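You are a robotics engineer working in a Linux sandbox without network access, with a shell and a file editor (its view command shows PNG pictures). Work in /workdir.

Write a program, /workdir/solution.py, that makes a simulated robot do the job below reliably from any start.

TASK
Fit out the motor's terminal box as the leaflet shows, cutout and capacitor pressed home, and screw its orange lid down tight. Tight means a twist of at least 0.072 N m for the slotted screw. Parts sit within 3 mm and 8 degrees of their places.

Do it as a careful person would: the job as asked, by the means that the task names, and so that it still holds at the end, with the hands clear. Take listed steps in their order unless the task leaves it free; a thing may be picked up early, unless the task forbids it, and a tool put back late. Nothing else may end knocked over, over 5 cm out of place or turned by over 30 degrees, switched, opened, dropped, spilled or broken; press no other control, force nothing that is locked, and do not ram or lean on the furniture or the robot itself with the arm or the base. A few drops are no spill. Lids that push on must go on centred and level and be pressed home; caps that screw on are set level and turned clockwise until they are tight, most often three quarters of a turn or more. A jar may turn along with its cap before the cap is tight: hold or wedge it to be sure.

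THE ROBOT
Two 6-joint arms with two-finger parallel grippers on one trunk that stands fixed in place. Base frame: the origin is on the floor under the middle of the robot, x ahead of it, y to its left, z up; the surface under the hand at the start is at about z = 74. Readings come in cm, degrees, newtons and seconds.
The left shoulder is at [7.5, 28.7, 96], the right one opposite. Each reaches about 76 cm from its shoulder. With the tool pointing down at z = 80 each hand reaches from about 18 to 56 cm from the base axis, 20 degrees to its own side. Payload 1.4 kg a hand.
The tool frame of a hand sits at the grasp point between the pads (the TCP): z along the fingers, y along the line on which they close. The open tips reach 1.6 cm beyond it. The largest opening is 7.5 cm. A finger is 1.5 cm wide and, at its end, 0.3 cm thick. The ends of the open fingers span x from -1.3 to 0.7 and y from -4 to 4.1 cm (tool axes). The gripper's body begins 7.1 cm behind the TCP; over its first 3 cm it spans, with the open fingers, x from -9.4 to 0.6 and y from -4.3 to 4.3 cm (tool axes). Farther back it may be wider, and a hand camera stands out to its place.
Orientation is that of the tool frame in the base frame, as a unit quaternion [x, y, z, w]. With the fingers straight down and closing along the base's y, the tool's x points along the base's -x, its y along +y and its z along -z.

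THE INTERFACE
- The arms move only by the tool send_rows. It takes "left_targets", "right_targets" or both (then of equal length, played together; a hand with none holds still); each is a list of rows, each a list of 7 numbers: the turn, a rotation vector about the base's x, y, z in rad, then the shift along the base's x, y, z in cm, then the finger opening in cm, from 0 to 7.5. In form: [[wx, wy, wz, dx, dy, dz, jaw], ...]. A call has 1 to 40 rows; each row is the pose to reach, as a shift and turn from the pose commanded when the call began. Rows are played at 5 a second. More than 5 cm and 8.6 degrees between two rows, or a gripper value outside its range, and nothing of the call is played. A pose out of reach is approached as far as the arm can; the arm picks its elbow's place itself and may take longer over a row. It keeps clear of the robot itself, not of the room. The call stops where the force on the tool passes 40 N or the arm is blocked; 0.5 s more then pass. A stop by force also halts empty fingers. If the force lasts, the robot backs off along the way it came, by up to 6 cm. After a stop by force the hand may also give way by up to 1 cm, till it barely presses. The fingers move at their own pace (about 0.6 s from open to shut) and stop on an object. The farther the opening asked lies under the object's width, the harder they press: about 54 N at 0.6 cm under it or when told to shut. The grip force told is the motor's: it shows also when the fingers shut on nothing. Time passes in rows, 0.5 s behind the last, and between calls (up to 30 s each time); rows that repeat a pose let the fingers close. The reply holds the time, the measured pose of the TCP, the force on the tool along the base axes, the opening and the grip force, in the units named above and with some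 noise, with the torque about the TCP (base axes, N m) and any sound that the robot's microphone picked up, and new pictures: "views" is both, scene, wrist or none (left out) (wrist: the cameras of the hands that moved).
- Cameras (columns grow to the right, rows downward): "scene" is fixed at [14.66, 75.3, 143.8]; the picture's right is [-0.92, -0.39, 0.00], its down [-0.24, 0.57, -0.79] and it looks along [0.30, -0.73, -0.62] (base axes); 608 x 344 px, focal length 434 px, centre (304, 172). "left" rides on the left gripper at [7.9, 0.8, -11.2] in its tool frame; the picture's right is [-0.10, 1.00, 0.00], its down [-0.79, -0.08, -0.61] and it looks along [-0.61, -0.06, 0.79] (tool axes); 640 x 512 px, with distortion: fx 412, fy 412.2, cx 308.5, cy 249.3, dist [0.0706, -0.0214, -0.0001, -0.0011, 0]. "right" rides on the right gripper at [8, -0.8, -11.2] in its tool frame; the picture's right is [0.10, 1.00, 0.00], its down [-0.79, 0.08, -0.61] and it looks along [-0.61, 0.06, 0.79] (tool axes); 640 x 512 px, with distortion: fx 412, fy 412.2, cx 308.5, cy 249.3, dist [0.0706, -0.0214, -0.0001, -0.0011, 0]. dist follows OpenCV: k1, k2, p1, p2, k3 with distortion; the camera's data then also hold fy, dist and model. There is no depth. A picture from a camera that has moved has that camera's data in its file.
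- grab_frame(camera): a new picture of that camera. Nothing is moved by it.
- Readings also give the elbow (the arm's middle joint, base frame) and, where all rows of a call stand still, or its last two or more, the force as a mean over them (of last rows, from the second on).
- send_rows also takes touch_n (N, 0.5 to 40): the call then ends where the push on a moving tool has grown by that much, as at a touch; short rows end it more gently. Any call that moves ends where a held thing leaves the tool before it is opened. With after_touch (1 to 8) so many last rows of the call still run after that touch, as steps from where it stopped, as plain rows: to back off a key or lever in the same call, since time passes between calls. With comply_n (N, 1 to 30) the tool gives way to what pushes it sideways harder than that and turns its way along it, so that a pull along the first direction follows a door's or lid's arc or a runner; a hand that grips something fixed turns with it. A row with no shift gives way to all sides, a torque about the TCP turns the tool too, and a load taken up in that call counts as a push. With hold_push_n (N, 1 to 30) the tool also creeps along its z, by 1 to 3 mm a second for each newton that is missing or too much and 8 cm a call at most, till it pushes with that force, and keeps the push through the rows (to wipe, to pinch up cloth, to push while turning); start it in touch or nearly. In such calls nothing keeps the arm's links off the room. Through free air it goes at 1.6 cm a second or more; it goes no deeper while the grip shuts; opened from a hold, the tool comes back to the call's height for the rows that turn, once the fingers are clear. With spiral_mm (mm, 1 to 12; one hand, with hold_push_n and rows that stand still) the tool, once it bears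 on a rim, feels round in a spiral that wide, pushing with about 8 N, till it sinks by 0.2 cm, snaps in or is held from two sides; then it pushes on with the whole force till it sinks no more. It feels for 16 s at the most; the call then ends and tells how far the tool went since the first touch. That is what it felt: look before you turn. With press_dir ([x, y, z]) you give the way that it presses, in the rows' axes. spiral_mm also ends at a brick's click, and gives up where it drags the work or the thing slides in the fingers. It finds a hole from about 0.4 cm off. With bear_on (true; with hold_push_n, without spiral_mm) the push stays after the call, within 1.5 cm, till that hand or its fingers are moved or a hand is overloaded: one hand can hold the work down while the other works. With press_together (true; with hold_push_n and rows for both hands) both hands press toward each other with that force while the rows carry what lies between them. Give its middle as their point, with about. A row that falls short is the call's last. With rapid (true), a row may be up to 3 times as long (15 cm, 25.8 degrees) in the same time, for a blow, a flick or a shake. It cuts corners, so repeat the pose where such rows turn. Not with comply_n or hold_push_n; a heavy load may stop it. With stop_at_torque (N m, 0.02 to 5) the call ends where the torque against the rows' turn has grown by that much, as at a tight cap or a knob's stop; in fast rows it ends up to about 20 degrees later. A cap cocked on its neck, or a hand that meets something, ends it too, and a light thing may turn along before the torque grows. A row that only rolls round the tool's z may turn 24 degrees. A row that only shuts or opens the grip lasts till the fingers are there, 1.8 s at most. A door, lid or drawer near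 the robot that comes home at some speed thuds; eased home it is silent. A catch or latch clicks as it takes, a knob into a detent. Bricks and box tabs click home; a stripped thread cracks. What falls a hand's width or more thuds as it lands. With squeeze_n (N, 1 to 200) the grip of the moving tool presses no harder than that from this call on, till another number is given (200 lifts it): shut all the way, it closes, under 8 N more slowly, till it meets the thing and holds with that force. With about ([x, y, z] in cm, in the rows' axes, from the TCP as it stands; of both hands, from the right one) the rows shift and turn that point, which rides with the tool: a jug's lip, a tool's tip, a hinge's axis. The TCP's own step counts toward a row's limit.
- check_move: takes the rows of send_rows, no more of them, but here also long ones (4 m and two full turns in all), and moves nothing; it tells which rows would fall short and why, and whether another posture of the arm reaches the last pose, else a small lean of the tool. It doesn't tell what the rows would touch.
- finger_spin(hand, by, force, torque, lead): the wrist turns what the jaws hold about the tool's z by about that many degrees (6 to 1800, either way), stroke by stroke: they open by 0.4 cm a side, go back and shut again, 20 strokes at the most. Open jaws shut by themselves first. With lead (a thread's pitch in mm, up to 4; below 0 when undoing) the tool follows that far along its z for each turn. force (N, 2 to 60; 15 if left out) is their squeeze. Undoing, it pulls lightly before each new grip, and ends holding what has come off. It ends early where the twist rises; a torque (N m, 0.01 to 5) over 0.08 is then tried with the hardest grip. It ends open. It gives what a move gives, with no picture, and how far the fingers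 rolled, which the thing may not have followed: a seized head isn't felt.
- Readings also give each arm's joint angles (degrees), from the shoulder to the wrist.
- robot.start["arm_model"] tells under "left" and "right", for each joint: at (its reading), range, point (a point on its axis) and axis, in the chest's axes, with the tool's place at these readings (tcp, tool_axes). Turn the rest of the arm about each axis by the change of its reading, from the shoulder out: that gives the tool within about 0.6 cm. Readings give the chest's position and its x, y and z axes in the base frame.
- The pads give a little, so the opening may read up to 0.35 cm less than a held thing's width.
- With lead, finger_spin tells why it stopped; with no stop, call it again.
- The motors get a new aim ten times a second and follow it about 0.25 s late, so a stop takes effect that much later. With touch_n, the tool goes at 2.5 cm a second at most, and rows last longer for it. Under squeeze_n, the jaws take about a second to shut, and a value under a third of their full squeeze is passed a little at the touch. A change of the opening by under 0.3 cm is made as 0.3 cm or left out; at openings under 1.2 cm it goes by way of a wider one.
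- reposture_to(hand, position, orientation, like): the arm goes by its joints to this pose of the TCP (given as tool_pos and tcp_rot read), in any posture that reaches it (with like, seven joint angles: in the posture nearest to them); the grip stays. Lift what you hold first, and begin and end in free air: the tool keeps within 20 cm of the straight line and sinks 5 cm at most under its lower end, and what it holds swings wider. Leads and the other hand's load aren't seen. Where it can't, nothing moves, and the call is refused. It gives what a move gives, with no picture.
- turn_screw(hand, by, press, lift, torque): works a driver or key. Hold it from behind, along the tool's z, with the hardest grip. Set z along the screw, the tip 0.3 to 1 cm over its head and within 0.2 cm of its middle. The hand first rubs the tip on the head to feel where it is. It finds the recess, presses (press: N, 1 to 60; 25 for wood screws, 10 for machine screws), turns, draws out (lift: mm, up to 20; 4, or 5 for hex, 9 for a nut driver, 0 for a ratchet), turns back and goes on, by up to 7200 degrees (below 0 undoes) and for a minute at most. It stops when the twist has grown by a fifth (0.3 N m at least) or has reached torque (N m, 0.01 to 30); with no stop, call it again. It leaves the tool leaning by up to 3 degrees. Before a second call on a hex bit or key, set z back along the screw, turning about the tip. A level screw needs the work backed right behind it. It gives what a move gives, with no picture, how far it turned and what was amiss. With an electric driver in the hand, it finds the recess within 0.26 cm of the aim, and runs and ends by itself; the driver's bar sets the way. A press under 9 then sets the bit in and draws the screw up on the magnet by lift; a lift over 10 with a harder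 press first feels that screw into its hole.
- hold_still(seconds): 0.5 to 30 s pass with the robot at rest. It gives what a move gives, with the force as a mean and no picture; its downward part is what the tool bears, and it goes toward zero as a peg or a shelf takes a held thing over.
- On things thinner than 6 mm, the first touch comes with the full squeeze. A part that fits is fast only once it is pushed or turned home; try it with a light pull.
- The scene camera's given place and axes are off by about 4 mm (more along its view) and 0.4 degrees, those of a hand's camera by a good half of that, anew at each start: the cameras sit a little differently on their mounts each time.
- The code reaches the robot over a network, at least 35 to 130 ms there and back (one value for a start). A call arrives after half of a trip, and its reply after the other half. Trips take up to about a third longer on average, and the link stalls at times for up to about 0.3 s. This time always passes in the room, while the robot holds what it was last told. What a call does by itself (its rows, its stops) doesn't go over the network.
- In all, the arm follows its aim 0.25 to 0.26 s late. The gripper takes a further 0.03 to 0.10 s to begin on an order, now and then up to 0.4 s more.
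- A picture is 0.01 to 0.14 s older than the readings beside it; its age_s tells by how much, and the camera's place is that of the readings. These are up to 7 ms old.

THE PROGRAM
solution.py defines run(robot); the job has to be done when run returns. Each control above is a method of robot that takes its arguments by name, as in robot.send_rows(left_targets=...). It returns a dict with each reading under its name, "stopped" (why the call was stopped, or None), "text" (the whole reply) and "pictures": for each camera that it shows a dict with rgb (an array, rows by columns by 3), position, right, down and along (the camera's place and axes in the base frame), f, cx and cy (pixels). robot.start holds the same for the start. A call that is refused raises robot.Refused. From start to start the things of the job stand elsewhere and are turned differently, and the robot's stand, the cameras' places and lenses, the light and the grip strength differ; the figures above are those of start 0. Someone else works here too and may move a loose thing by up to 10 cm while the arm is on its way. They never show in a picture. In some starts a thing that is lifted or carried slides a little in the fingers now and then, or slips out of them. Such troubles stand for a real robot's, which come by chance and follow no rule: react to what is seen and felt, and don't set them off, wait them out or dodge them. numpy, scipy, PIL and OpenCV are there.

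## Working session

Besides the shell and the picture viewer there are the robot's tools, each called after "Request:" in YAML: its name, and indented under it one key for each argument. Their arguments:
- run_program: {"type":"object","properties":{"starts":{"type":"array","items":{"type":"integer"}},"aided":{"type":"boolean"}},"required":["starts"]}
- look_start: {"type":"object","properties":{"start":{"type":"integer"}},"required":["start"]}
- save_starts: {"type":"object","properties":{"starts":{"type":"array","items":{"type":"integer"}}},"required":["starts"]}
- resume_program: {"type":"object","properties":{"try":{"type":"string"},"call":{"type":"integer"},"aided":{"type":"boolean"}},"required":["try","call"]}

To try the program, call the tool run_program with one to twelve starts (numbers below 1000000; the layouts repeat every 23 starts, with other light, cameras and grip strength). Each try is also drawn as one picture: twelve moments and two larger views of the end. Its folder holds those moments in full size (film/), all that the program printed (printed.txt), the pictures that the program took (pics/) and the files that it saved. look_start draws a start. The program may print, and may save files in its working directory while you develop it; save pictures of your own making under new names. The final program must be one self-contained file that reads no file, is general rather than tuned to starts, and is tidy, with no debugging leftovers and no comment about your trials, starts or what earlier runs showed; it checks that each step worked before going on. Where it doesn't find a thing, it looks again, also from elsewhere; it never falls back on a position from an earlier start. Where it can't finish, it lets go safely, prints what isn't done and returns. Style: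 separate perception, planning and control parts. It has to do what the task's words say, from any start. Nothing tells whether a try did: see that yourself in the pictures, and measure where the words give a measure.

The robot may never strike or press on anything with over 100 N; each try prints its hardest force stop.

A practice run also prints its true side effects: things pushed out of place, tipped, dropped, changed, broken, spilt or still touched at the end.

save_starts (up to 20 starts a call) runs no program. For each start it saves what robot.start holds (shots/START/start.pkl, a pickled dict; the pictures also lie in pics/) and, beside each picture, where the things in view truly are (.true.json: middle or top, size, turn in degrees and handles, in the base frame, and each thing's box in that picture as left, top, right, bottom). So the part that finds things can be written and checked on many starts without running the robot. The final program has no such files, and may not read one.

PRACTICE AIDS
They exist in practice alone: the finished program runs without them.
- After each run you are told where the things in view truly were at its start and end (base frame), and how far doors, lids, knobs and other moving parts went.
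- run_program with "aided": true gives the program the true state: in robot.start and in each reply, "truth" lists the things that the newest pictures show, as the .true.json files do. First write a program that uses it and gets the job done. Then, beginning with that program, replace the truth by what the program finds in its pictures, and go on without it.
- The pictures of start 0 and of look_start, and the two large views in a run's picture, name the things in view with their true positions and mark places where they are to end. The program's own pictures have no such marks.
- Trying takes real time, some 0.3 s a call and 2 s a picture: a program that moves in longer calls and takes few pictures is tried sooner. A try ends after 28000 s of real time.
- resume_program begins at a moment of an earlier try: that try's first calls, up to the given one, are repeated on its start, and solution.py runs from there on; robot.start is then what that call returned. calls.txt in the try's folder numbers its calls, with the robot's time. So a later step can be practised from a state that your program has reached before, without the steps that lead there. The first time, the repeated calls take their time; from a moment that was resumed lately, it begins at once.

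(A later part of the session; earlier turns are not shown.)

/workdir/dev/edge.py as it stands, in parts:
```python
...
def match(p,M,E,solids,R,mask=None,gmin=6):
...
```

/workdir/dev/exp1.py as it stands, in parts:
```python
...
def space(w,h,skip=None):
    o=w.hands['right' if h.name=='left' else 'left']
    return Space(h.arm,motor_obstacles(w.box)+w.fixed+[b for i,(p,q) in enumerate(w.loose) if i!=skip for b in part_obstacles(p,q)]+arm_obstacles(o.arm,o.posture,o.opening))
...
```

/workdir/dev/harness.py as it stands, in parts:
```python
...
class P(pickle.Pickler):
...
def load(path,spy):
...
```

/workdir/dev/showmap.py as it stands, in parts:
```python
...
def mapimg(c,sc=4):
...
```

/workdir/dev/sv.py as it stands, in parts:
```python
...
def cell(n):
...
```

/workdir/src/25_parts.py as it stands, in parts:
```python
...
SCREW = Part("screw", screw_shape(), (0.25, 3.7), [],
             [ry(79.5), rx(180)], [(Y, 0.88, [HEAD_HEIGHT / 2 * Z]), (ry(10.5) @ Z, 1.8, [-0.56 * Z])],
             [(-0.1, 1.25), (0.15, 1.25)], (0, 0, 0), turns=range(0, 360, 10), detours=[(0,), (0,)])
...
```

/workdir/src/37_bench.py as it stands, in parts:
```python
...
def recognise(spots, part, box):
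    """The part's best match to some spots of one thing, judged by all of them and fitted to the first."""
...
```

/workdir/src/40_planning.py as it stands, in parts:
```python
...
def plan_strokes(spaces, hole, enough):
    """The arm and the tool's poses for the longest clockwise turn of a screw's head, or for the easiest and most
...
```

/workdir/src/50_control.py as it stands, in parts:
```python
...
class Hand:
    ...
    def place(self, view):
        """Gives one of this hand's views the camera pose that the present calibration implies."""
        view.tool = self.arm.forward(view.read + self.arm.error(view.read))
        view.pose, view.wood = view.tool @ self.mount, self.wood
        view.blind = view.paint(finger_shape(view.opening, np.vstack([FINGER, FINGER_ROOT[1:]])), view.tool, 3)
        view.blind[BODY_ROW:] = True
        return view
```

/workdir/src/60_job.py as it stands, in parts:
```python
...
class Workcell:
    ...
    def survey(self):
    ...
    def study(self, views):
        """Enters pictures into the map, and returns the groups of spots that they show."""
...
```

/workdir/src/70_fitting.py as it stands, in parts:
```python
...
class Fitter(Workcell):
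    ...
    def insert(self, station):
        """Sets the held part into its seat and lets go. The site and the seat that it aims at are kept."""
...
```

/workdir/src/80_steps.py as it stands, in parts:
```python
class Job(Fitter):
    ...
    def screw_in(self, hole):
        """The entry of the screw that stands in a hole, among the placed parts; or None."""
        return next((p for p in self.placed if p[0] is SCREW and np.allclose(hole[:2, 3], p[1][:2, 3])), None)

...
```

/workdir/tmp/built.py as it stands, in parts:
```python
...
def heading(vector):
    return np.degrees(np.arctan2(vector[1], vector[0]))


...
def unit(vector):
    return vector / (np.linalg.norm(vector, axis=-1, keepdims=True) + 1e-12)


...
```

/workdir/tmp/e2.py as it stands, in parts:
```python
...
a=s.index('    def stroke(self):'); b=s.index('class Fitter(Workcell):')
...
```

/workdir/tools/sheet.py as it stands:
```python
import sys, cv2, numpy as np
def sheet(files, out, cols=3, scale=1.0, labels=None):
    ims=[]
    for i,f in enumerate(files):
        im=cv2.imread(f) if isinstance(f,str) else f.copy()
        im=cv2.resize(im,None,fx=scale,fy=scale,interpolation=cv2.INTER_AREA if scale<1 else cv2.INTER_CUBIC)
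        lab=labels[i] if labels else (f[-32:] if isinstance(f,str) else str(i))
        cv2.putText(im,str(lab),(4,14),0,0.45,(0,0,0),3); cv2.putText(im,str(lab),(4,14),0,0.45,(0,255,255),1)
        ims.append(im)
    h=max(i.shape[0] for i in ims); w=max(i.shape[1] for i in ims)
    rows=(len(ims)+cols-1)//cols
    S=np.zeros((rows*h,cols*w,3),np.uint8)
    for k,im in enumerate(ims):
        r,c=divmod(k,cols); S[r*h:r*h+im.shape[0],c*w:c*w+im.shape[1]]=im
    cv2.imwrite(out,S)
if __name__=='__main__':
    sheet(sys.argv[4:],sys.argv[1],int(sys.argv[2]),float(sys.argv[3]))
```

```bash
cd /workdir; cat dev/lib.py | head -40; cat dev/showmap.py | head -40; grep -n -E "stock|LOST|PLAN|TROUBLE" runs/087_start190/log.txt | sed -n 1,60p | cut -c1-230; ls -la runs/087_start190/*.ck
```

```text
import glob,sys
sys.path[:0]=['/workdir/tools','/workdir/dev']
for _f in sorted(glob.glob('/workdir/src/*.py')): exec(compile(open(_f).read(),_f,'exec'))
np.set_printoptions(precision=2,suppress=True,linewidth=170)
def overlay(view,items,sc=2,crop=None,gamma=1):
    im=cv2.resize((255*(view.rgb[...,::-1]/255.)**gamma).astype(np.uint8),None,fx=sc,fy=sc,interpolation=cv2.INTER_CUBIC)
    for k,(shape,pose) in enumerate(items):
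        s=silhouette(view,shape,pose); eye=(inverse(pose)@view.pose)[:3,3]
        if len(shape.edges): s=np.vstack([s,shape.edges[~shape.hides(shape.edges[:,:3],eye)]])
        for u in (view.project(s[:,:3],pose)+.5)*sc-.5:
            if np.abs(u).max()<1e4: cv2.circle(im,tuple(int(v) for v in (u*16).round()),10,[(0,255,0),(255,255,0),(255,0,255)][k%3],-1,cv2.LINE_AA,4)
    if crop is not None:
        u,v,w,h=crop; u=int(np.clip(u-w//2,0,view.size[0]-w)); v=int(np.clip(v-h//2,0,view.size[1]-h))
        im=im[int(v*sc):int((v+h)*sc),int(u*sc):int((u+w)*sc)]
    return im
from harness import *
from sheet import sheet
def mapimg(c,sc=4):
    K=c.clutter; H=(K.field==0).sum(2); im=np.zeros(H.shape+(3,),np.uint8); im[K.top]=(90,110,130); im[K.bare>0]=(150,190,210)
    im[H>0]=cv2.applyColorMap((H*9).astype(np.uint8),cv2.COLORMAP_JET)[H>0]; im[K.known]=im[K.known]//2+60
    im=cv2.resize(im[::-1,::-1],None,fx=sc,fy=sc,interpolation=cv2.INTER_NEAREST); n=len(H)
    px=lambda p:(int((n-.5-(p[1]-K.cells[0,0,1]))*sc),int((n-.5-(p[0]-K.cells[0,0,0]))*sc))
    for t in getattr(c,'truth',[]):
        r=cv2.boxPoints(((0,0),tuple(t['size'][:2]),t['yaw']))+t['centre'][:2]; cv2.polylines(im,[np.array([px(p) for p in r])],True,(255,255,255) if any(k in t['name'] for k in('leaflet','driver','motor')) else (0,0,0),1)
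    for b in ARM_BASE.values(): cv2.circle(im,px(b),5,(0,255,0),-1)
    return im
if __name__=='__main__': sheet([mapimg(surveyed(s)) for s in eval(sys.argv[1])],'tmp/a.png',3)
2:[70 t=145] stock [('screw', [40.0, 2.0]), ('block', [39.0, -11.0]), ('screw', [50.0, -39.0]), ('ommet', [33.0, 11.0]), ('screw', [36.0, -24.0]), ('citor', [44.0, 15.0]), ('lid', [54.0, -25.0]), ('utout', [55.0, 28.0]), ('screw',
5:[73 t=169] PLAN terminal block [ 38.37 -11.1 ] rest 0 score 0.93 right final lean -25 cost 10.9  true ([38.4, -10.6, 74.7], 0, -107.0)
20:[118 t=238] PLAN thermal cutout [55.   27.92] rest 0 score 0.89 left final lean -35 cost 10.1  true ([55.4, 27.9, 74.9], 0, -138.0)
51:[185 t=347] PLAN capacitor [45.13 15.56] rest 0 score 1.11 right final lean -30 cost 11.1  true ([44.4, 15.1, 75.5], 0, -148.0)
71:[246 t=433] PLAN grommet [33.58 11.83] rest 0 score 1.01 right final lean -15 cost 5.5  true ([33.3, 11.4, 74.9], 0, -93.0)
85:[277 t=476] PLAN lid [ 54.   -25.16] rest 0 score 0.95 right final lean -30 cost 8.7  true ([54.1, -24.9, 75.7], 0, -178.0)
103:[319 t=547] LOST screw [ 49.77 -38.56] ([49.9, -37.8, 74.4], 79, 154.0)
104:[321 t=552] PLAN screw [ 50.05 -38.25] rest 0 score 0.76 right stop [33.65 -8.07] lean -5 cost 13.5  true ([49.9, -37.8, 74.4], 79, 154.0)
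111:[345 t=600] PLAN screw [33.63 -8.21] rest 0 score 1.00 left final lean -39 cost 9.3  true ([33.9, -9.2, 74.3], 80, -8.0)
129:[388 t=684] PLAN screw [ 36.31 -24.56] rest 0 score 0.73 right final lean -39 cost 9.3  true ([36.4, -24.4, 74.4], 79, -72.0)
149:[435 t=774] PLAN screw [40.28  2.73] rest 0 score 0.70 left stop [33.65  6.93] lean 5 cost 13.4  true ([39.7, 1.9, 74.3], 80, 167.0)
155:[460 t=827] PLAN screw [33.75  7.04] rest 0 score 1.00 right final lean -39 cost 9.3  true ([34.1, 7.7, 74.3], 80, 5.0)
159:[475 t=860] TROUBLE the fingers did not close on the screw as they should
161:[481 t=870] PLAN screw [34.36  7.67] rest 0 score 1.00 right final lean -39 cost 10.9  true ([34.2, 7.8, 74.3], 80, 1.0)
165:[493 t=892] TROUBLE the fingers did not close on the screw as they should
167:[498 t=900] PLAN screw [34.21  8.15] rest 0 score 1.00 right final lean -39 cost 12.4  true ([34.3, 8.0, 74.3], 80, 2.0)
183:[536 t=967] stock []
184:[538 t=970] stock []
185:[540 t=973] stock []
186:[540 t=973] stock []
187:[540 t=973] stock []
188:[580 t=1056] stock [('screw', [65.0, -5.0])]
189:[583 t=1068] PLAN RAKE screw [65.49 -5.38] right cost 10.3 slack 0.0 lean -51 stroke [-1.71 -9.72  0.  ] tip [66.54 -3.8  74.81] true ([65.0, -5.3, 74.4], 79, -126.0)
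191:[600 t=1128] LOST screw [ 63.89 -14.41] ([64.4, -5.8, 74.3], 80, -79.0)
192:[602 t=1131] stock []
193:[605 t=1139] stock [('screw', [65.0, -6.0])]
194:[607 t=1141] PLAN RAKE screw [65.09 -5.95] right cost 7.0 slack 0.0 lean -49 stroke [ -2.25 -12.75   0.  ] tip [65.77 -4.37 74.68] true ([64.4, -5.8, 74.3], 80, -79.0)
196:[624 t=1196] LOST screw [ 62.96 -18.01] ([63.4, -9.9, 74.3], 80, -112.0)
197:[626 t=1199] stock [('screw', [64.0, -10.0])]
198:[628 t=1202] PLAN screw [ 63.97 -10.23] rest 0 score 0.83 right stop [33.65 -0.07] lean -35 cost 7.8 ASKEW tilt 4 yaw 24 o 2.5 true ([63.4, -9.9, 74.3], 80, -112.0)
206:[648 t=1256] TROUBLE stopped in row 8 (right hand): the held thing left the tool; the commanded pose is now the measured one
208:[654 t=1266] stock [('screw', [32.0, 1.0])]
209:[656 t=1269] PLAN screw [32.49  0.92] rest 0 score 0.73 right final lean -34 cost 14.6  true ([32.8, 0.5, 74.3], 80, -60.0)
239:[788 t=1644] TROUBLE stopped in row 14 (right hand): the held thing left the tool; the commanded pose is now the measured one
242:[797 t=1662] TROUBLE stopped in row 3 (right hand): the torque grew by the amount asked; the commanded pose is now the measured one
245:[804 t=1672] TROUBLE stopped in row 4 (right hand): the torque grew by the amount asked; the commanded pose is now the measured one
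-rw-r--r-- 1 agent agent  7295835 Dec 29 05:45 runs/087_start190/s1.ck
-rw-r--r-- 1 agent agent  7315891 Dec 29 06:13 runs/087_start190/s10.ck
-rw-r--r-- 1 agent agent  7316522 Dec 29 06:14 runs/087_start190/s11.ck
-rw-r--r-- 1 agent agent  7316683 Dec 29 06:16 runs/087_start190/s12.ck
-rw-r--r-- 1 agent agent  7316899 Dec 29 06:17 runs/087_start190/s13.ck
-rw-r--r-- 1 agent agent  7296458 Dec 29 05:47 runs/087_start190/s2.ck
-rw-r--r-- 1 agent agent  7296747 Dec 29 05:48 runs/087_start190/s3.ck
-rw-r--r-- 1 agent agent  7297587 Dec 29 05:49 runs/087_start190/s4.ck
-rw-r--r-- 1 agent agent  7297443 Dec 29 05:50 runs/087_start190/s5.ck
-rw-r--r-- 1 agent agent  7282729 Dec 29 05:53 runs/087_start190/s6.ck
-rw-r--r-- 1 agent agent  7282638 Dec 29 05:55 runs/087_start190/s7.ck
-rw-r--r-- 1 agent agent  7283217 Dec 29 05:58 runs/087_start190/s8.ck
-rw-r--r-- 1 agent agent  7314808 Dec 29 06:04 runs/087_start190/s9.ck
-rw-r--r-- 1 agent agent 38781890 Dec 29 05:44 runs/087_start190/survey.ck
```

```bash
cd /workdir; cat dev/tracer.py; cat dev/exp34.py
```

```text
from harness import *
import traceback
def tw(P): t=twist(P); return np.r_[np.degrees(t[:3]),t[3:]]
def lean(P): return int(np.degrees(np.arccos(-P[2,2]))*(1 if P[2,0]>0 else -1))
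KEY={BLOCK:'block',CUTOUT:'cutout',CAPACITOR:'capac',GROMMET:'grommet',LID:'lid',SCREW:'slotted'}
S=type('S',(),{})(); S.pics=True; S.verbose=True
def truth(part):
    m=[t for t in S.c.truth if 'motor' in t['name']][0]; B=frame(rz(m['yaw']+90),[*m['centre'][:2],88.6])@shift(0,.9,0)
    return [(*apply(inverse(B),[t['centre']])[0].round(1).tolist(),t['tilt'],wrap(t['yaw']-m['yaw'])) for t in S.spy.true(KEY[part]) if t['centre'][2]>80]
def after(owner,name,fn):
    f=getattr(owner,name)
    def g(*a,**k):
        r=f(*a,**k); fn(r,*a,**k); return r
    setattr(owner,name,g)
def keep(r,h): S.view=r
after(Hand,'look',keep)
def on_sight(r,A):
    v=S.view; f=fit_held(v,A.load.part,A.load.grip,A.site.screens())
    if S.verbose: print(f'  {S.spy.n} aim',getattr(S,'aim',0),'off',A.offset(),f'site {A.site.fit.share:.2f} part {f.share:.2f}',(inverse(v.tool)@f.pose)[[0,2],3],*sorted(truth(A.load.part),key=lambda t:np.linalg.norm(np.array(t[:2])-A.seat[:2,3]))[:1])
    if S.pics: save_overlay(f'{S.spy.n}_{KEY[A.load.part]}',v,[(A.site.shape,A.site.pose),(A.load.part.shape,v.tool@A.load.grip)],(v.tool@A.load.grip)[:3,3],200,2)
after(Approach,'sight',on_sight)
after(Doubt,'aim',lambda r,*a:setattr(S,'aim',r))
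after(Hand,'bear',lambda r,h,p,pt,n,rows=2:S.verbose and rows==2 and print(f'  bear {n}',(h.pose-p)[:3,3],h.force))
def on_again(r,v,t):
    print(' again',None if r is None else tw(inverse(t.pose)@r)[2:])
    if S.pics: save_overlay(f'{S.spy.n}_pre',v,[(t.part.shape,t.pose if r is None else r)],t.pose[:3,3],200,2)
after(lib,'find_again',on_again)
def on_pick(r,c,t,mv):
    print(f'picked {t.part.name} {mv.hand} w{mv.width} lean {lean(t.pose@mv.tool)}/{lean(mv.target.pose@mv.tool)} cost {mv.cost:.1f}',inverse(mv.tool)[:3,3],c.load.grip[:3,3],c.load.hand.opening)
    if S.pics: save_overlay(f'{S.spy.n}_held',S.view,[(t.part.shape,S.view.tool@c.load.grip)],(S.view.tool@c.load.grip)[:3,3],200,2)
after(Fitter,'pick',on_pick)
def revive(robot):
    if robot.start['time']<1: spy=Spy(robot); c=Job(spy); c.done=0
    else: spy,c=resume(robot,matching(robot)); c.__dict__.setdefault('done',1)
    for k,v in Job(spy).__dict__.items(): c.__dict__.setdefault(k,v)
    S.spy,S.c=spy,c
    return spy,c
def truth(part):
    m=[t for t in [*getattr(S.c,'truth',[]),*S.spy.all.values()] if 'motor' in t['name']][-1]; B=frame(rz(m['yaw']+90),[*m['centre'][:2],88.6])@shift(0,.9,0)
    return [(*apply(inverse(B),[t['centre']])[0].round(1).tolist(),t['tilt'],wrap(t['yaw']-m['yaw'])) for t in S.spy.true(KEY[part]) if t['centre'][2]>80]
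_truth=truth
def truth(part):
    try: return _truth(part)
    except IndexError: return []
from full import *
def run(robot):
    Spy.cap=2600
    try:
        spy,c=revive(robot)
        c.look_over(); c.truth=list(spy.all.values())
        k=0 if 3<abs(c.box[1,3]-0.9)<7 else 1
        c.persist(c.cover)
        H=c.holes[k]; c.start_screw([H]); screw=c.screw_in(H); c.placed=[e for e in c.placed if e is not screw]
        hole=(c.box@H)[:3,3]
        plan=plan_strokes([c.space(h) for h in c.usable],hole); hand=c.hands[plan[0]]
        c.travel(hand,hand.arm.solve(shift(z=STROKE_LIFT+1)@plan[1][0]),STROKE_OPENING)
        def yaw(look=True):
            if look: hand.look()
            s=[s for s in spy.true('slotted') if np.linalg.norm(np.array(s['centre'])-hole)<2]
            return s[0]['yaw'] if s else np.nan
        zero=yaw()
        def D(look=True): return f'{wrap(zero-yaw(look)):.0f}'
        d=Driver(Site(c,hand),inverse(c.box)@plan[1]); d.site.sight(); d.commands=d.site.pose@d.tools
        for _ in range(60):
            t,res,held=d.stroke(1.6*TIGHT_TORQUE)
            if res or not held: break
        say(k,plan[0],5*len(plan[1]),lean(plan[1][0]),'call',spy.n,'D',D())
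        def trial(kind):
            d.sure=0; d.take_hold(); out=[D(False),f'g{D()}']; o=hand.opening
            P=hand.arm.solve(shift(z=-d.press)@d.commands); tag=''
            def reached(): return int(np.argmin(np.linalg.norm(P-hand.posture,axis=1)))
            try:
                if kind=='A':
                    try: hand.follow([*P[1:9],P[8]],stop_at_torque=TIGHT_TORQUE)
                    except Stopped as s: tag=f't{reached()}'
                    out.append(f's{D()}'); f=reached()
                    if hand.opening>0.6: hand.follow(P[f:f+6])
                elif kind=='B': hand.follow(P[1:5])
                elif kind=='C': hand.follow(P[1:3])
                elif kind=='E':
                    Q=[q-hand.arm.error(q-hand.arm.offsets) for q in P[1:8]]
                    hand.play(Q,[0,0,0]+[STROKE_OPENING]*4)
            except Stopped: tag+='L'
            o2=hand.opening
            if kind!='E': out.append(f'e{D()}')
            step=reached()
            if kind!='E' or tag: d.let_go(step)
            out.append(f'o{D()}')
            hand.follow(hand.arm.solve(shift(z=STROKE_LIFT)@d.commands[[step,*range(step,-1,-1)]]))
            say(f'{kind}{tag} {100*o:.0f}/{100*o2:.0f}',*out,end=' | ')
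        for press in (0.25,0.55):
            d.press=press; say('press',press)
            for rep in range(2):
                for kind in 'ABACAE':
                    try: trial(kind)
                    except Trouble as e: say('trouble',e)
                say()
        hand.reach(shift(z=3)@hand.pose)
    except Exception: say(traceback.format_exc(limit=-3))
    spy.save()
```

```bash
cd /workdir; cat > dev/t70.py <<'E'
from showmap import *
c=load('runs/087_start190/survey.ck',None)
print(len(c.views),[(t['name'],t['centre'],t['size']) for t in c.truth if 'pole' in t['name']][:6])
c8=load('runs/087_start190/s9.ck',None); c8.truth=c.truth
sheet([mapimg(c,5),mapimg(c8,5)],'tmp/a.png',2)
for cc in (c,c8):
    K=cc.clutter; H=(K.field==0).sum(2); low=np.where(K.free.any(0),K.free.argmax(0),27)
    i0,j0=K.cell(np.array([36.,-66,0])); 
    print('x from',K.cells[i0,j0])
    for i in range(i0+15,i0-1,-1): print(''.join(f'{h:3d}' if h else '  .' for h in H[i,j0:j0+22][::-1]),'  |',''.join(f'{h:3d}' if h else '  .' for h in low[i,j0:j0+22][::-1]))
groups=c.study(c.views)
for g in groups:
    if g[0].place[1]<-40 and g[0].area<3.7:
        t=recognise(g[:4],SCREW,c.box); print(g[0].place,f'area {g[0].area:.2f} clear {g[0].clearness:.2f} n {len(g)} score {t.score:.2f} rest {t.rest}')
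E
cd dev; time python -c "
import os; os.chdir('/workdir'); import sys; sys.path.insert(0,'dev'); exec(open('dev/t70.py').read())"
```

```text
26 [('blue wound pole', [40.1, -50.0, 76.8], [3.2, 3.2, 5.7]), ('yellow wound pole', [40.1, -57.0, 76.8], [3.2, 3.2, 5.7]), ('red wound pole', [40.1, -64.0, 76.8], [3.2, 3.2, 5.7]), ('blue wound pole', [47.1, -50.0, 76.8], [3.2, 3.2, 5.7]), ('yellow wound pole', [47.1, -57.0, 76.8], [3.2, 3.2, 5.7]), ('red wound pole', [47.1, -64.0, 76.8], [3.2, 3.2, 5.7])]
x from [ 35.65 -66.07  74.  ]
  .  .  .  .  .  .  .  .  .  .  .  . 27 27 27 27 27 27 27 27 27 27   |   .  .  .  .  .  .  .  .  .  .  .  .  .  .  7  6  6 27 27 27 27 15
  .  .  .  .  .  .  .  2  .  .  . 27 27 27 27 27 27 27 27 27 27 27   |   .  .  .  .  .  .  .  2  .  .  .  .  .  7  7 27 27 27 27 16 16 16
  .  .  .  .  .  3  3  2  2  . 27 27 27 27 27 27 27 27 27 27 27 27   |   .  .  .  .  .  5  5  4  3  1  .  . 15  8 27 27 27 17 17 16 16 18
  .  .  .  .  6  6  5  4  2  . 27 27 27 27 27 27 27 27 27 27 27 27   |   .  .  .  .  8  8  7  6  4  1  . 16 27 18 18 18 27 17 17 18 19 19
  .  .  .  .  9  8  7  5  2 27 27 27 27 27 27 27 27 27 27 27 27 27   |   .  .  .  . 11 10  9  7  3  .  . 25 25 25 25 18  .  . 20 20 20 27
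  .  .  .  .  .  .  .  .  2 27 27 27 27 27 27 27 27 27 27 27 27 27   |   .  .  .  .  .  .  .  .  2  . 25 25 25 19  2  1 20 21 21 20 20 27
  .  .  .  .  .  .  .  2  . 27 27 27 27 27 27 27 27 27 27 27 27 27   |   .  .  .  .  .  .  .  4  .  .  3 20 20  3 21 21 21 21 21 27 27 20
  .  .  .  .  .  .  .  .  . 27  . 27 27  . 27 27 27 27 27 27 27 27   |   .  .  .  .  .  .  .  .  .  .  .  .  .  .  .  . 27 27 21  4 27 27
  .  .  .  .  .  .  . 27 27 27 27 27 27 27 27 27 27 27 27 27 27 27   |   .  .  .  .  .  .  .  . 25  6  1  .  .  .  .  .  . 27 27 27 27 27
  .  .  .  .  .  . 27 27 27 27 27 27 27 27 27 27 27 27 27 27 27 27   |   .  .  .  .  .  .  .  .  7 24 24 27 23 23 27 27 27 19 27 27 27 27
  .  .  .  . 11 11 27 27 27 27 27 27 27 27 27 27 27 27 27 27 27 27   |   .  .  .  . 20 20 23 24 25 24 24 27 27 23 27 27 27 27 27 27 27 27
  .  .  .  .  8 11 27 27 27 27 27 27 27 27 27 27 27 27 27 27 27 27   |   .  .  .  . 10 15 14 25 25  .  . 27 27 27 27 20 27  . 27 27 27 27
  .  .  .  .  .  .  .  . 27  .  . 27 27 27 27 27 27  . 27 27 27 27   |   .  .  .  .  .  .  .  .  .  .  .  .  .  .  .  .  .  .  .  .  .  .
  .  .  .  .  .  .  .  .  .  .  .  .  .  .  .  .  .  .  .  .  .  .   |   .  .  .  .  .  .  .  .  .  .  .  .  .  .  .  .  .  .  .  .  .  .
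  .  .  .  .  .  .  .  .  .  .  .  .  .  .  .  .  .  .  .  .  .  .   |   .  .  .  .  .  .  .  .  .  .  .  .  .  .  .  .  .  .  .  .  .  .
  .  .  .  .  .  .  .  .  .  .  .  .  .  .  .  .  .  .  .  .  .  .   |   .  .  .  .  .  .  .  .  .  .  .  .  .  .  .  .  .  .  .  .  .  .
x from [ 35.65 -66.07  74.  ]
  .  .  .  .  .  .  .  .  .  .  .  .  .  .  .  . 27 27 27 27 27 27   |   .  .  .  .  .  .  .  .  .  .  .  .  .  .  .  .  2  2 27 27 27 15
  .  .  .  .  .  .  .  .  .  .  .  .  . 27 27 27 27 27 27 27 27 27   |   .  .  .  .  .  .  .  .  .  .  .  .  .  1  3  3 27 27 27 16 16 16
  .  .  .  .  .  .  3  2  2  .  . 27 27 27 27 27 27 27 27 27 27 27   |   .  .  .  .  .  .  5  4  2  .  .  .  5  8 27 27 27 17 17 16 16 18
  .  .  .  .  4  5  5  4  2  . 27 27 27 27 27 27 27 27 27 27 27 27   |   .  .  .  .  6  7  7  6  2  .  . 16 27 18 18 18 27 17 17 18 19 19
  .  .  .  .  9  6  5  3  . 27 27 27 27 27 27 27 27 27 27 27 27 27   |   .  .  .  .  8  8  7  5  1  .  . 25 25 25 25 18  .  . 20 20 20 27
  .  .  .  .  .  .  .  .  2 27 27 27 27 27 27 27 27 27 27 27 27 27   |   .  .  .  .  .  .  .  .  2  . 25 25 25 19  2  1 20 21 21 20 20 27
  .  .  .  .  .  .  .  .  . 27 27 27 27 27 27 27 27 27 27 27 27 27   |   .  .  .  .  .  .  .  .  .  .  . 20 20  3 21 21 21 21 21 27 27 20
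  .  .  .  .  .  .  .  .  .  .  . 27 27  . 27 27 27 27 27 27 27 27   |   .  .  .  .  .  .  .  .  .  .  .  .  .  .  .  . 27 27 21  4 27 27
  .  .  .  .  .  .  .  .  .  .  .  . 27 27 27 27 27 27 27 27 27 27   |   .  .  .  .  .  .  .  .  .  .  1  .  .  .  .  .  . 27 27 27 27 27
  .  .  .  .  .  .  .  .  .  . 27 27 27 27 27 27 27 27 27 27 27 27   |   .  .  .  .  .  .  .  .  .  .  . 27 23 23 27 27 27 19 27 27 27 27
  .  .  .  . 11 11 11 11  .  . 27 27 27 27 27 27 27 27 27 27 27 27   |   .  .  .  . 17 14 23 24  .  .  1 27 27 23 27 27 27 27 27 27 27 27
  .  .  .  .  8 11 11 11  .  . 27 27 27 27 27 27 27 27 27 27 27 27   |   .  .  .  . 10 15 14 25  .  .  . 27 27 27 27 20 27  . 27 27 27 27
  .  .  .  .  .  .  .  .  .  .  .  . 27 27 27 27 27  . 27 27 27 27   |   .  .  .  .  .  .  .  .  .  .  .  .  .  .  .  .  .  .  .  .  .  .
  .  .  .  .  .  .  .  .  .  .  .  .  .  .  .  .  .  .  .  .  .  .   |   .  .  .  .  .  .  .  .  .  .  .  .  .  .  .  .  .  .  .  .  .  .
  .  .  .  .  .  .  .  .  .  .  .  .  .  .  .  .  .  .  .  .  .  .   |   .  .  .  .  .  .  .  .  .  .  .  .  .  .  .  .  .  .  .  .  .  .
  .  .  .  .  .  .  .  .  .  .  .  .  .  .  .  .  .  .  .  .  .  .   |   .  .  .  .  .  .  .  .  .  .  .  .  .  .  .  .  .  .  .  .  .  .
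real	0m2.387s
user	0m2.212s
sys	0m0.272s
```

View /workdir/tmp/a.png

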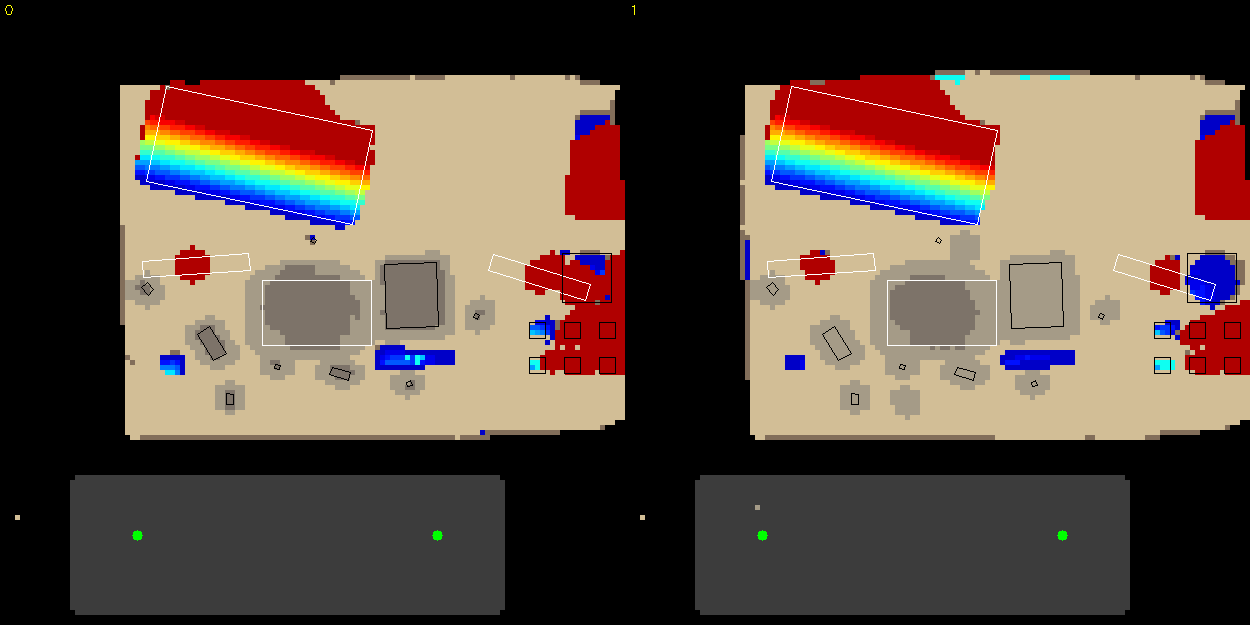

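```bash
cd /workdir; grep -n -E "FINGER|TIP_Z|HOOD|HEAD|HOLES|LID_PLATE|SHANK" src/10_geometry.py src/20_shapes.py | cut -c1-200; for s in 197 198 199 200 201 202 203 204 205 206 207 208; do echo "== $s $((s%23))"; grep -E "STROKES" runs/091_start$s/log.txt | cut -c1-80 | tr '\n' ' '; echo; done; grep -n -A14 "STROKES" runs/091_start199/log.txt | tail -60 | cut -c1-200
```

```text
src/20_shapes.py:74:HOLES = np.array([(4.3 * i, 5.5 * j, 0.0) for i, j in CORNERS])
src/20_shapes.py:105:    for x, y, _ in HOLES:
src/20_shapes.py:124:FINGER = np.array([(1.5, -0.52, 0.57, 0.25), (0.1, -1.85, 0.6, 0.49), (-1.3, -3.06, 0.6, 0.75), (-5.0, -5.7, 0.6, 2.3)])
src/20_shapes.py:125:FINGER_ROOT = np.array([FINGER[-1], (-7.1, -9.2, 0.7, 2.7)])
src/20_shapes.py:126:TIP_Z, FULL_OPENING = FINGER[0, 0], 7.5
src/20_shapes.py:134:def finger_shape(opening, sections=FINGER):
src/20_shapes.py:179:LID_PLATE, LID_TOP, LID_LIP, HOOD_X, HOOD_Y = 0.4, 3.06, 0.4, 2.86, 4.575
src/20_shapes.py:183:    hood = np.maximum(brick(HOOD_X, HOOD_Y, LID_TOP, 0.45)[0], (-9, -9, 0))
src/20_shapes.py:184:    edges = [circle(x, y, LID_PLATE, 0.283, 16) for x, y, _ in HOLES]
src/20_shapes.py:185:    edges += [line((-2.4, y, LID_PLATE), (2.4, y, LID_PLATE)) for y in (-HOOD_Y, HOOD_Y)]
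src/20_shapes.py:186:    return Shape([cuboid(-5.215, 5.215, -6.415, 6.415, 0, LID_PLATE), hood], edges, 0.3)
src/20_shapes.py:189:HEAD_RADIUS, HEAD_HEIGHT, SHANK_RADIUS, SHANK_LENGTH = 0.4, 0.33, 0.24, 1.46
src/20_shapes.py:193:    head = rod(2, (0, 0, 0), (0, HEAD_RADIUS), (HEAD_HEIGHT - 0.05, HEAD_RADIUS), (HEAD_HEIGHT, HEAD_RADIUS - 0.05))
src/20_shapes.py:194:    shank = rod(2, (0, 0, 0), (-SHANK_LENGTH, 0.19), (0.07 - SHANK_LENGTH, SHANK_RADIUS), (0, SHANK_RADIUS))
src/20_shapes.py:198:HEAD = Shape(screw_shape().solids[:1], [], 0.06)
== 197 13
[702 t=1277] STROKES ('right', 165, -45) [862 t=1680] STROKES ('left', 45, -45) [1235 t=2416] STROKES ('left', 170, -45) [1369 t=2801] STROKES ('right', 60, -54) 
== 198 14
[559 t=1007] STROKES ('right', 180, -45) [709 t=1416] STROKES ('right', 130, -4) [882 t=1868] STROKES ('right', 110, -45) [1081 t=2345] STROKES ('right', 120, 0) [1262 t=2818] STROKES ('right', 120, 0) 
== 199 15
[570 t=1023] STROKES ('right', 165, -45) [705 t=1410] STROKES ('left', 45, -45) [1059 t=2129] STROKES ('left', 165, -45) [1239 t=2564] STROKES ('left', 165, -45) [1456 t=2887] STROKES ('right', 45, -45) 
== 200 16
[526 t=931] STROKES ('right', 185, -40) [655 t=1279] STROKES ('right', 185, -40) [729 t=1393] STROKES ('right', 130, 0) [895 t=1820] STROKES ('right', 110, -45) [1099 t=2300] STROKES ('right', 125, 0) 
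== 201 17
[750 t=1332] STROKES ('right', 170, -45) [915 t=1771] STROKES ('left', 45, -45) [1244 t=2443] STROKES ('left', 165, -45) [1367 t=2786] STROKES ('left', 165, -45) [1416 t=2884] STROKES ('right', 45, -45) 
== 202 18
[613 t=1089] STROKES ('left', 150, -45) [755 t=1482] STROKES ('left', 130, -4) [924 t=1928] STROKES ('left', 165, -45) [1061 t=2313] STROKES ('left', 130, -4) 
== 203 19
[647 t=1110] STROKES ('right', 135, -45) [813 t=1540] STROKES ('left', 50, -54) [1098 t=2214] STROKES ('left', 160, -45) [1276 t=2686] STROKES ('right', 50, -59) [1306 t=2752] STROKES ('right', 50, -59) [1366 t=2877] STROKES ('right', 50, -59) [1462 t=3069] STROKES ('right', 50, -59) [1495 t=3124] STROKES ('right', 50, -59) [1566 t=3258] STROKES ('right', 40, -54) 
== 204 20
[652 t=1197] STROKES ('right', 160, -45) [786 t=1591] STROKES ('left', 45, -45) [1095 t=2250] STROKES ('left', 175, -40) [1234 t=2648] STROKES ('right', 50, -45) 
== 205 21
[801 t=1530] STROKES ('right', 160, -45) [954 t=1945] STROKES ('left', 45, -45) [1295 t=2696] STROKES ('left', 180, -40) [1428 t=3070] STROKES ('right', 50, -50) 
== 206 22
[624 t=1106] STROKES ('right', 190, -40) [764 t=1502] STROKES ('right', 130, -4) [931 t=1933] STROKES ('right', 120, -45) [1105 t=2350] STROKES ('right', 125, 0) 
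== 207 0
[634 t=1150] STROKES ('right', 140, -45) [794 t=1580] STROKES ('left', 50, -19) [1079 t=2186] STROKES ('left', 180, -45) [1207 t=2552] STROKES ('right', 50, -50) 
== 208 1
[580 t=1038] STROKES ('right', 180, -45) [709 t=1399] STROKES ('left', 40, -45) [1076 t=2180] STROKES ('left', 160, -45) [1223 t=2584] STROKES ('right', 55, -45) 
230- 726 hold [ 0.18 -0.1   0.13] 0.76 0.780.12  -> (40, False, True) [(-0.1, -87), (0.4, -77), (0.4, 17), (0.4, 108)]
231- 732 hold [-0.1  -0.01  0.15] 0.76 0.830.12  -> (40, False, True) [(-0.1, -87), (0.4, -77), (0.4, 17), (0.4, 71)]
232- 740 hold [-0.05 -0.    0.11] 0.76 0.800.12  -> (40, False, True) [(-0.1, -87), (0.4, -77), (0.4, 17), (0.3, 26)]
233- 746 hold [-0.14  0.02  0.12] 0.76 0.810.12  -> (40, False, True) [(-0.1, -87), (0.4, -77), (0.4, 17), (0.3, -12)]
234- 752 hold [ 0.06 -0.03  0.1 ] 0.76 0.800.12  -> (40, False, True) [(-0.1, -87), (0.4, -77), (0.4, 17), (0.3, -52)]
235- 758 hold [-0.06 -0.09  0.15] 0.76 0.820.12  -> (40, False, True) [(-0.1, -87), (0.4, -77), (0.4, 17), (0.3, -96)]
236- 764 hold [-0.14  0.    0.14] 0.76 0.790.12  -> (40, False, True) [(-0.1, -87), (0.4, -77), (0.4, 17), (0.3, -133)]
237- 770 hold [ 0.06 -0.06  0.13] 0.76 0.730.12  -> (40, False, True) [(-0.1, -87), (0.4, -77), (0.4, 17), (0.3, -164)]
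238- 776 hold [ 0.21 -0.13  0.15] 0.76 0.810.12  -> (40, False, True) [(-0.1, -87), (0.4, -77), (0.4, 17), (0.3, 162)]
239- 782 hold [-0.04 -0.05  0.07] 0.76 0.830.12  -> (40, False, True) [(-0.1, -87), (0.4, -77), (0.4, 17), (0.3, 120)]
240- 788 hold [-0.08 -0.    0.16] 0.76 0.820.12  -> (40, False, True) [(-0.1, -87), (0.4, -77), (0.4, 17), (0.3, 80)]
241- 794 hold [ 0.03 -0.07  0.09] 0.76 0.800.12  -> (40, False, True) [(-0.1, -87), (0.4, -77), (0.4, 17), (0.3, 43)]
--
299:[1059 t=2129] STROKES ('left', 165, -45)
300- 1068 hold [-0.03  0.1   0.13] 0.76 0.790.12  -> (160, False, True) [(-0.1, -84), (0.4, -77), (0.4, 17)]
301- 1076 hold [-0.11 -0.01  0.14] 0.76 0.790.12  -> (160, False, True) [(-0.1, -84), (0.3, 126), (0.4, 17)]
302- 1084 hold [0.01 0.14 0.1 ] 0.76 0.850.12  -> (160, False, True) [(-0.1, -84), (0.3, -36), (0.4, 17)]
303- 1092 hold [-0.11 -0.    0.18] 0.76 0.790.12  -> (160, False, True) [(-0.1, -84), (0.3, 176), (0.4, 17)]
304- 1099 hold [-0.11 -0.01  0.17] 0.76 0.790.12  -> (160, False, True) [(-0.1, -84), (0.3, 176), (0.4, 17)]
305- 1106 hold [-0.12 -0.04  0.17] 0.78 0.790.12  -> (160, False, True) [(-0.1, -84), (0.3, 176), (0.4, 17)]
306- 1113 hold [-0.11 -0.01  0.16] 0.76 0.790.12  -> (160, False, True) [(-0.1, -84), (0.3, 176), (0.4, 17)]
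307- 1120 hold [-0.08  0.02  0.17] 0.76 0.790.12  -> (160, False, True) [(-0.1, -84), (0.3, 176), (0.4, 17)]
308- 1127 hold [-0.1   0.    0.15] 0.76 0.790.12  -> (160, False, True) [(-0.1, -84), (0.3, 176), (0.4, 17)]
309- 1135 hold [0.   0.14 0.18] 0.76 0.820.12  -> (160, False, True) [(-0.1, -84), (0.1, -41), (0.4, 17)]
310- 1142 hold [0.01 0.17 0.16] 0.76 0.820.12  -> (160, False, True) [(-0.1, -84), (0.1, -41), (0.4, 17)]
311- 1149 hold [0.   0.15 0.14] 0.76 0.820.12  -> (160, False, True) [(-0.1, -84), (0.1, -41), (0.4, 17)]
312- 1156 hold [-0.01  0.11  0.15] 0.76 0.820.12  -> (160, False, True) [(-0.1, -84), (0.1, -41), (0.4, 17)]
313- 1163 hold [0.01 0.15 0.18] 0.76 0.820.12  -> (160, False, True) [(-0.1, -84), (0.1, -41), (0.4, 17)]
--
346:[1239 t=2564] STROKES ('left', 165, -45)
347- 1248 hold [-0.08 -0.02  0.16] 0.76 0.77  [1249 t=2584.8] stopped in row 7 (left hand): the torque grew by the amount asked; the commanded pose is now the measured one
348-[1250 t=2586] TROUBLE stopped in row 7 (left hand): the torque grew by the amount asked; the commanded pose is now the measured one
349-  [1251 t=2587.3] stopped in row 5 (left hand): the held thing left the tool; the commanded pose is now the measured one
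350-[1252 t=2588] TROUBLE stopped in row 5 (left hand): the held thing left the tool; the commanded pose is now the measured one
351-0.12  -> (0, False, False) [(-0.1, -83), (-0.1, -78), (0.4, 17)]
352- 1258 hold [-0.07  0.02  0.12] 0.76 0.78  [1259 t=2599.1] stopped in row 2 (left hand): the torque grew by the amount asked; the commanded pose is now the measured one
353-[1260 t=2600] TROUBLE stopped in row 2 (left hand): the torque grew by the amount asked; the commanded pose is now the measured one
354-0.075  -> (0, True, True) [(-0.1, -83), (-0.1, -84), (0.4, 17)]
355- 1266 hold [-0.03  0.07  0.15] 0.76 0.80  [1267 t=2610.4] stopped in row 2 (left hand): the torque grew by the amount asked; the commanded pose is now the measured one
356-[1268 t=2611] TROUBLE stopped in row 2 (left hand): the torque grew by the amount asked; the commanded pose is now the measured one
357-0.075  -> (0, True, True) [(-0.1, -83), (-0.1, -82), (0.4, 17)]
358- 1274 hold [-0.03  0.04  0.17] 0.73 0.81  [1275 t=2622.6] stopped in row 5 (left hand): the torque grew by the amount asked; the commanded pose is now the measured one
359-[1276 t=2623] TROUBLE stopped in row 5 (left hand): the torque grew by the amount asked; the commanded pose is now the measured one
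360-  [1277 t=2625.3] stopped in row 5 (left hand): the held thing left the tool; the commanded pose is now the measured one
--
440:[1456 t=2887] STROKES ('right', 45, -45)
441- 1465 hold [ 0.13 -0.08  0.11] 0.76 0.800.12  -> (40, False, True) [(-0.1, -83), (-0.1, -79), (0.4, 17), (-0.1, 178)]
442- 1471 hold [ 0.15 -0.11  0.12] 0.76 0.840.12  -> (40, False, True) [(-0.1, -83), (-0.1, -79), (0.4, -28), (-0.1, 178)]
443- 1477 hold [ 0.14 -0.01  0.1 ] 0.76 0.800.12  -> (40, False, True) [(-0.1, -83), (-0.1, -79), (0.4, -63), (-0.1, 178)]
444- 1482 hold [0.14 0.05 0.12] 0.76 0.800.12  -> (40, False, True) [(-0.1, -83), (-0.1, -79), (0.4, -63), (-0.1, 178)]
445- 1487 hold [0.14 0.   0.1 ] 0.76 0.800.12  -> (40, False, True) [(-0.1, -83), (-0.1, -79), (0.4, -63), (-0.1, 178)]
446- 1492 hold [0.15 0.07 0.11] 0.76 0.800.12  -> (40, False, True) [(-0.1, -83), (-0.1, -79), (0.4, -63), (-0.1, 178)]
447- 1497 hold [ 0.13 -0.05  0.11] 0.76 0.800.12  -> (40, False, True) [(-0.1, -83), (-0.1, -79), (0.4, -63), (-0.1, 178)]
448- 1502 hold [ 0.14 -0.05  0.09] 0.76 0.800.12  -> (40, False, True) [(-0.1, -83), (-0.1, -79), (0.4, -63), (-0.1, 178)]
449- 1507 hold [ 0.18 -0.06  0.11] 0.76 0.800.12  -> (40, False, True) [(-0.1, -83), (-0.1, -79), (0.4, -63), (-0.1, 178)]
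450- 1512 hold [ 0.14 -0.03  0.11] 0.76 0.800.12  -> (40, False, True) [(-0.1, -83), (-0.1, -79), (0.4, -63), (-0.1, 178)]
451- 1517 hold [ 0.12 -0.1   0.1 ] 0.76 0.800.12  -> (40, False, True) [(-0.1, -83), (-0.1, -79), (0.4, -63), (-0.1, 178)]
452- 1522 hold [ 0.14 -0.04  0.11] 0.76 0.800.12  -> (40, False, True) [(-0.1, -83), (-0.1, -79), (0.4, -63), (-0.1, 178)]
453- 1528 hold [ 0.08 -0.16  0.12] 0.76 0.800.12  -> (40, False, True) [(-0.1, -82), (-0.1, -78), (0.3, -104), (-0.1, 178)]
454- 1534 hold [ 0.13 -0.1   0.1 ] 0.76 0.800.12  -> (40, False, True) [(-0.1, -82), (-0.1, -78), (0.3, -149), (-0.1, 179)]
```

```bash
cd /workdir; cat > dev/t71.py <<'E'
from harness import *
def lean(P): return int(np.degrees(np.arccos(-P[2,2]))*(1 if P[2,0]>0 else -1))
for r in sorted(glob.glob('runs/09[01]_start*'))+sorted(glob.glob('runs/08[789]_start*')):
    n=int(r.split('start')[1])
    if n%23 in (12,15,17,4) and os.path.exists(r+'/s9.ck'):
        c=load(r+'/s9.ck',None); print(r,n%23,c.box[:3,3],heading(c.box[:3,0]))
        for k,hole in enumerate(c.holes):
            screw=c.screw_in(hole); keep=c.placed; c.placed=[e for e in keep if e is not screw]
            out=[]
            for enough in (195,40):
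                p=plan_strokes([c.space(h) for h in c.usable],(c.box@hole)[:3,3],enough)
                out.append((p[0],5*len(p[1])-5,lean(p[1][0]),int(heading(p[1][0][:3,1]))))
            print(k,(c.box@hole)[:2,3],out); c.placed=keep
        break
E
time python -c "
import os,sys; sys.path.insert(0,'dev'); exec(open('dev/t71.py').read())"
```

```text
runs/091_start199 15 [50.37 -0.06 88.6 ] 0.21679705578108457
0 [46.09 -5.61] [('right', 160, -40, -160), ('right', 40, -25, 145)]
1 [46.05  5.39] [('left', 160, -40, 140), ('left', 40, -25, 74)]
2 [54.69 -5.58] [('right', 40, -45, 175), ('right', 40, -45, 175)]
3 [54.65  5.42] [('left', 40, -45, 45), ('left', 40, -45, 45)]
real	0m4.616s
user	0m4.755s
sys	0m0.056s
```

```bash
cd /workdir; cat > dev/t72.py <<'E'
from harness import *
import re
rows=[]
for r in sorted(glob.glob('runs/091_start*'))+sorted(glob.glob('runs/09[02]_start*')):
    if not os.path.exists(r+'/spy.pkl'): continue
    L={e[0]:e for e in pickle.load(open(r+'/spy.pkl','rb'))}
    txt=open(r+'/log.txt').read()
    for blk in re.split(r'STROKES',txt)[1:]:
        m=re.match(r" \('(\w+)', (\d+), (-?\d+)\)",blk)
        if not m: continue
        hand,ln,tilt=m[1],int(m[2]),int(m[3])
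        hs=re.findall(r' (\d+) hold \[([^\]]*)\] ([\d.]+) (\d\.\d\d)(.*?)(0\.12|0\.075)  -> \((\d+), (\w+), (\w+)\)',blk,re.S)
        out=[]
        for n,miss,o,share,_,tq,turned,res,held in hs:
            e=L[int(n)][3]; R=Rotation.from_quat(e[hand+'_tcp_rot']).as_matrix(); miss=np.array(miss.split(),float)
            fwd=unit(R[:,0]*(1,1,0))*-1
            # failed grips before this one
            k=int(n)-1; fails=0
            while k in L and not (L[k][1]=='send_rows' and 'stop_at_torque' in L[k][2]) and k>int(n)-40:
                if L[k][1]=='send_rows' and 'squeeze_n' in L[k][2] and L[k][3][hand+'_opening']<0.6: fails+=1
                k-=1
            seated=tq=='0.075' or res=='True' or held=='False'
            rows.append((r[5:],hand,ln,tilt,miss@fwd,miss[2],float(o),held=='True',seated,fails))
            if seated or fails: out.append(f"{'x'*fails}{100*miss@fwd:+.0f}/{100*miss[2]:.0f}:{100*float(o):.0f}{'' if held=='True' else 'P'}")
        if tilt<=-35: print(r[5:],hand[0],ln,tilt,' '.join(out[:14]))
A=np.array([x[3:] for x in rows],float)
for name,sel in (('seated',A[:,5]==1),('free',A[:,5]==0)):
    B=A[sel&(A[:,0]<=-35)]
    for lo in np.arange(-.3,.3,.075):
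        b=B[(B[:,1]>=lo)&(B[:,1]<lo+.075)]
        if len(b): print(name,f'{lo:+.2f} n {len(b)} open {b[:,3].mean():.3f} poor {np.mean(b[:,3]<.745):.2f} pop {1-b[:,4].mean():.2f} z {b[:,2].mean():.2f}')
E
time python -c "
import os,sys; sys.path.insert(0,'dev'); exec(open('dev/t72.py').read())"
```

```text
091_start197 r 165 -45 +11/15:76P -12/14:76 +15/10:76P -3/10:76 -8/11:76
091_start197 l 45 -45 +18/11:73P -11/14:76 -10/14:73 +7/19:71P +6/19:71P +9/14:71P -6/11:73 +13/18:69
091_start197 l 170 -45 +6/8:73 -1/14:76 -8/18:76 +9/13:76
091_start197 r 60 -54 +0/6:76 +25/8:76 +9/9:76
091_start198 r 180 -45 +3/8:72P +4/8:75 +16/8:75 -2/9:72P +4/10:75 +12/10:75
091_start198 r 110 -45 +12/18:75P +6/19:72 +4/20:75 -2/17:75
091_start199 r 165 -45 +5/13:76 +9/12:76 -4/6:76
091_start199 l 45 -45 +24/25:70P -11/11:76 -2/8:76 -13/15:76
091_start199 l 165 -45 +16/20:76P -0/18:76P -8/14:76 -6/17:76 +0/13:73P +1/17:73P +7/15:73P
091_start199 l 165 -45 -7/16:76P -3/12:76 +3/15:76 +1/17:73P -7/15:76 +3/18:73P x-1/10:76P -6/14:76P +11/19:73P -3/11:76 +12/14:76P -3/15:76 +6/16:70P +4/16:73P
091_start199 r 45 -45 -12/13:70P +6/14:76 +20/16:73P +1/11:76 +17/15:73
091_start200 r 185 -40 +2/20:73P +6/4:74
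091_start200 r 185 -40 -13/9:75 +13/8:74P +11/15:74P +14/9:74P +20/14:73P +4/7:75 -2/7:76
091_start200 r 110 -45 -0/13:77 +16/14:74 +11/19:75P +6/18:75 +2/15:76
091_start201 r 170 -45 +7/8:78 +4/12:78 +16/11:78 -12/10:78P +4/12:78 +5/11:78
091_start201 l 45 -45 -2/22:74 -6/7:78 -5/15:78
091_start201 l 165 -45 
091_start201 l 165 -45 x+4/7:74 +21/10:74 +7/9:74 +16/4:78
091_start201 r 45 -45 -3/10:78 -7/10:74 +4/12:78
091_start202 l 150 -45 -1/9:75 +2/12:75 +5/11:75
091_start202 l 165 -45 +0/14:75 +1/11:78 +2/11:75 +5/9:78
091_start203 r 135 -45 +2/15:75 -5/15:75 +3/17:75 +4/14:75
091_start203 l 50 -54 x+6/35:75 +1/35:67 +4/13:75 +3/13:75
091_start203 l 160 -45 -1/16:75P -2/15:75 +1/14:75 -5/18:75
091_start203 r 50 -59 
091_start203 r 50 -59 
091_start203 r 50 -59 +4/14:75P x-0/10:70 x+7/5:72
091_start203 r 50 -59 -5/9:72P
091_start203 r 50 -59 x+5/7:75 +2/7:70P
091_start203 r 40 -54 xxxxx+11/10:78 -2/11:75P x-7/9:75P x-1/11:75P x-1/10:70P xxx-15/14:70P -7/12:70P -22/16:70P -9/9:67P x-17/7:64P -6/19:75 -9/12:75 -9/13:75
091_start204 r 160 -45 -10/8:76 -12/15:76 +2/17:76
091_start204 l 45 -45 -5/55:70P +12/14:76 +1/14:76 +8/16:76 +11/16:76
091_start204 l 175 -40 +0/17:78 +5/17:76 +11/19:76 +1/18:76
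091_start204 r 50 -45 +14/7:76 -7/6:76P -5/11:76 +7/8:78
091_start205 r 160 -45 +6/12:76 +7/9:73P +6/10:76 -6/12:76 +2/11:76
091_start205 l 45 -45 +8/14:73P +12/14:73P +2/11:76 +1/15:76 -2/16:76
091_start205 l 180 -40 +24/11:67P +12/14:76 +10/15:76 +4/14:76
091_start205 r 50 -50 -3/12:76 +17/12:73P +2/12:76 +17/10:76
091_start206 r 190 -40 +4/-6:72P -18/5:76P +8/-4:76 -8/7:76 +1/4:76
091_start206 r 120 -45 -1/16:76 +7/19:76 -6/14:76 +5/19:76
091_start207 r 140 -45 +4/6:74 -1/5:76 +2/9:76
091_start207 l 180 -45 -2/7:76 +5/15:74 +2/12:74 -5/14:76
091_start207 r 50 -50 -4/13:76 +10/12:74 -2/8:77
091_start208 r 180 -45 -7/12:77 +0/12:76 -4/14:76 +0/10:76
091_start208 l 40 -45 +4/2:76 +12/7:76 -5/6:76
091_start208 l 160 -45 +14/1:74 -14/2:76 -8/7:77 -1/3:77
091_start208 r 55 -45 +5/15:74P -6/17:76 +1/19:76 +4/14:76
seated -0.22 n 4 open 0.700 poor 0.75 pop 1.00 z 0.11
seated -0.15 n 19 open 0.751 poor 0.16 pop 0.16 z 0.11
seated -0.07 n 56 open 0.753 poor 0.18 pop 0.25 z 0.13
seated +0.00 n 78 open 0.749 poor 0.33 pop 0.22 z 0.13
seated +0.08 n 30 open 0.743 poor 0.43 pop 0.47 z 0.13
seated +0.15 n 13 open 0.748 poor 0.54 pop 0.46 z 0.12
seated +0.23 n 3 open 0.710 poor 0.67 pop 0.67 z 0.15
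free -0.22 n 7 open 0.766 poor 0.14 pop 0.00 z 0.12
free -0.15 n 65 open 0.762 poor 0.08 pop 0.00 z 0.12
free -0.07 n 302 open 0.766 poor 0.04 pop 0.00 z 0.12
free +0.00 n 471 open 0.765 poor 0.05 pop 0.00 z 0.12
free +0.08 n 230 open 0.767 poor 0.04 pop 0.00 z 0.11
free +0.15 n 47 open 0.763 poor 0.11 pop 0.00 z 0.11
free +0.23 n 3 open 0.757 poor 0.00 pop 0.00 z 0.15
real	0m0.908s
user	0m1.043s
sys	0m0.060s
```

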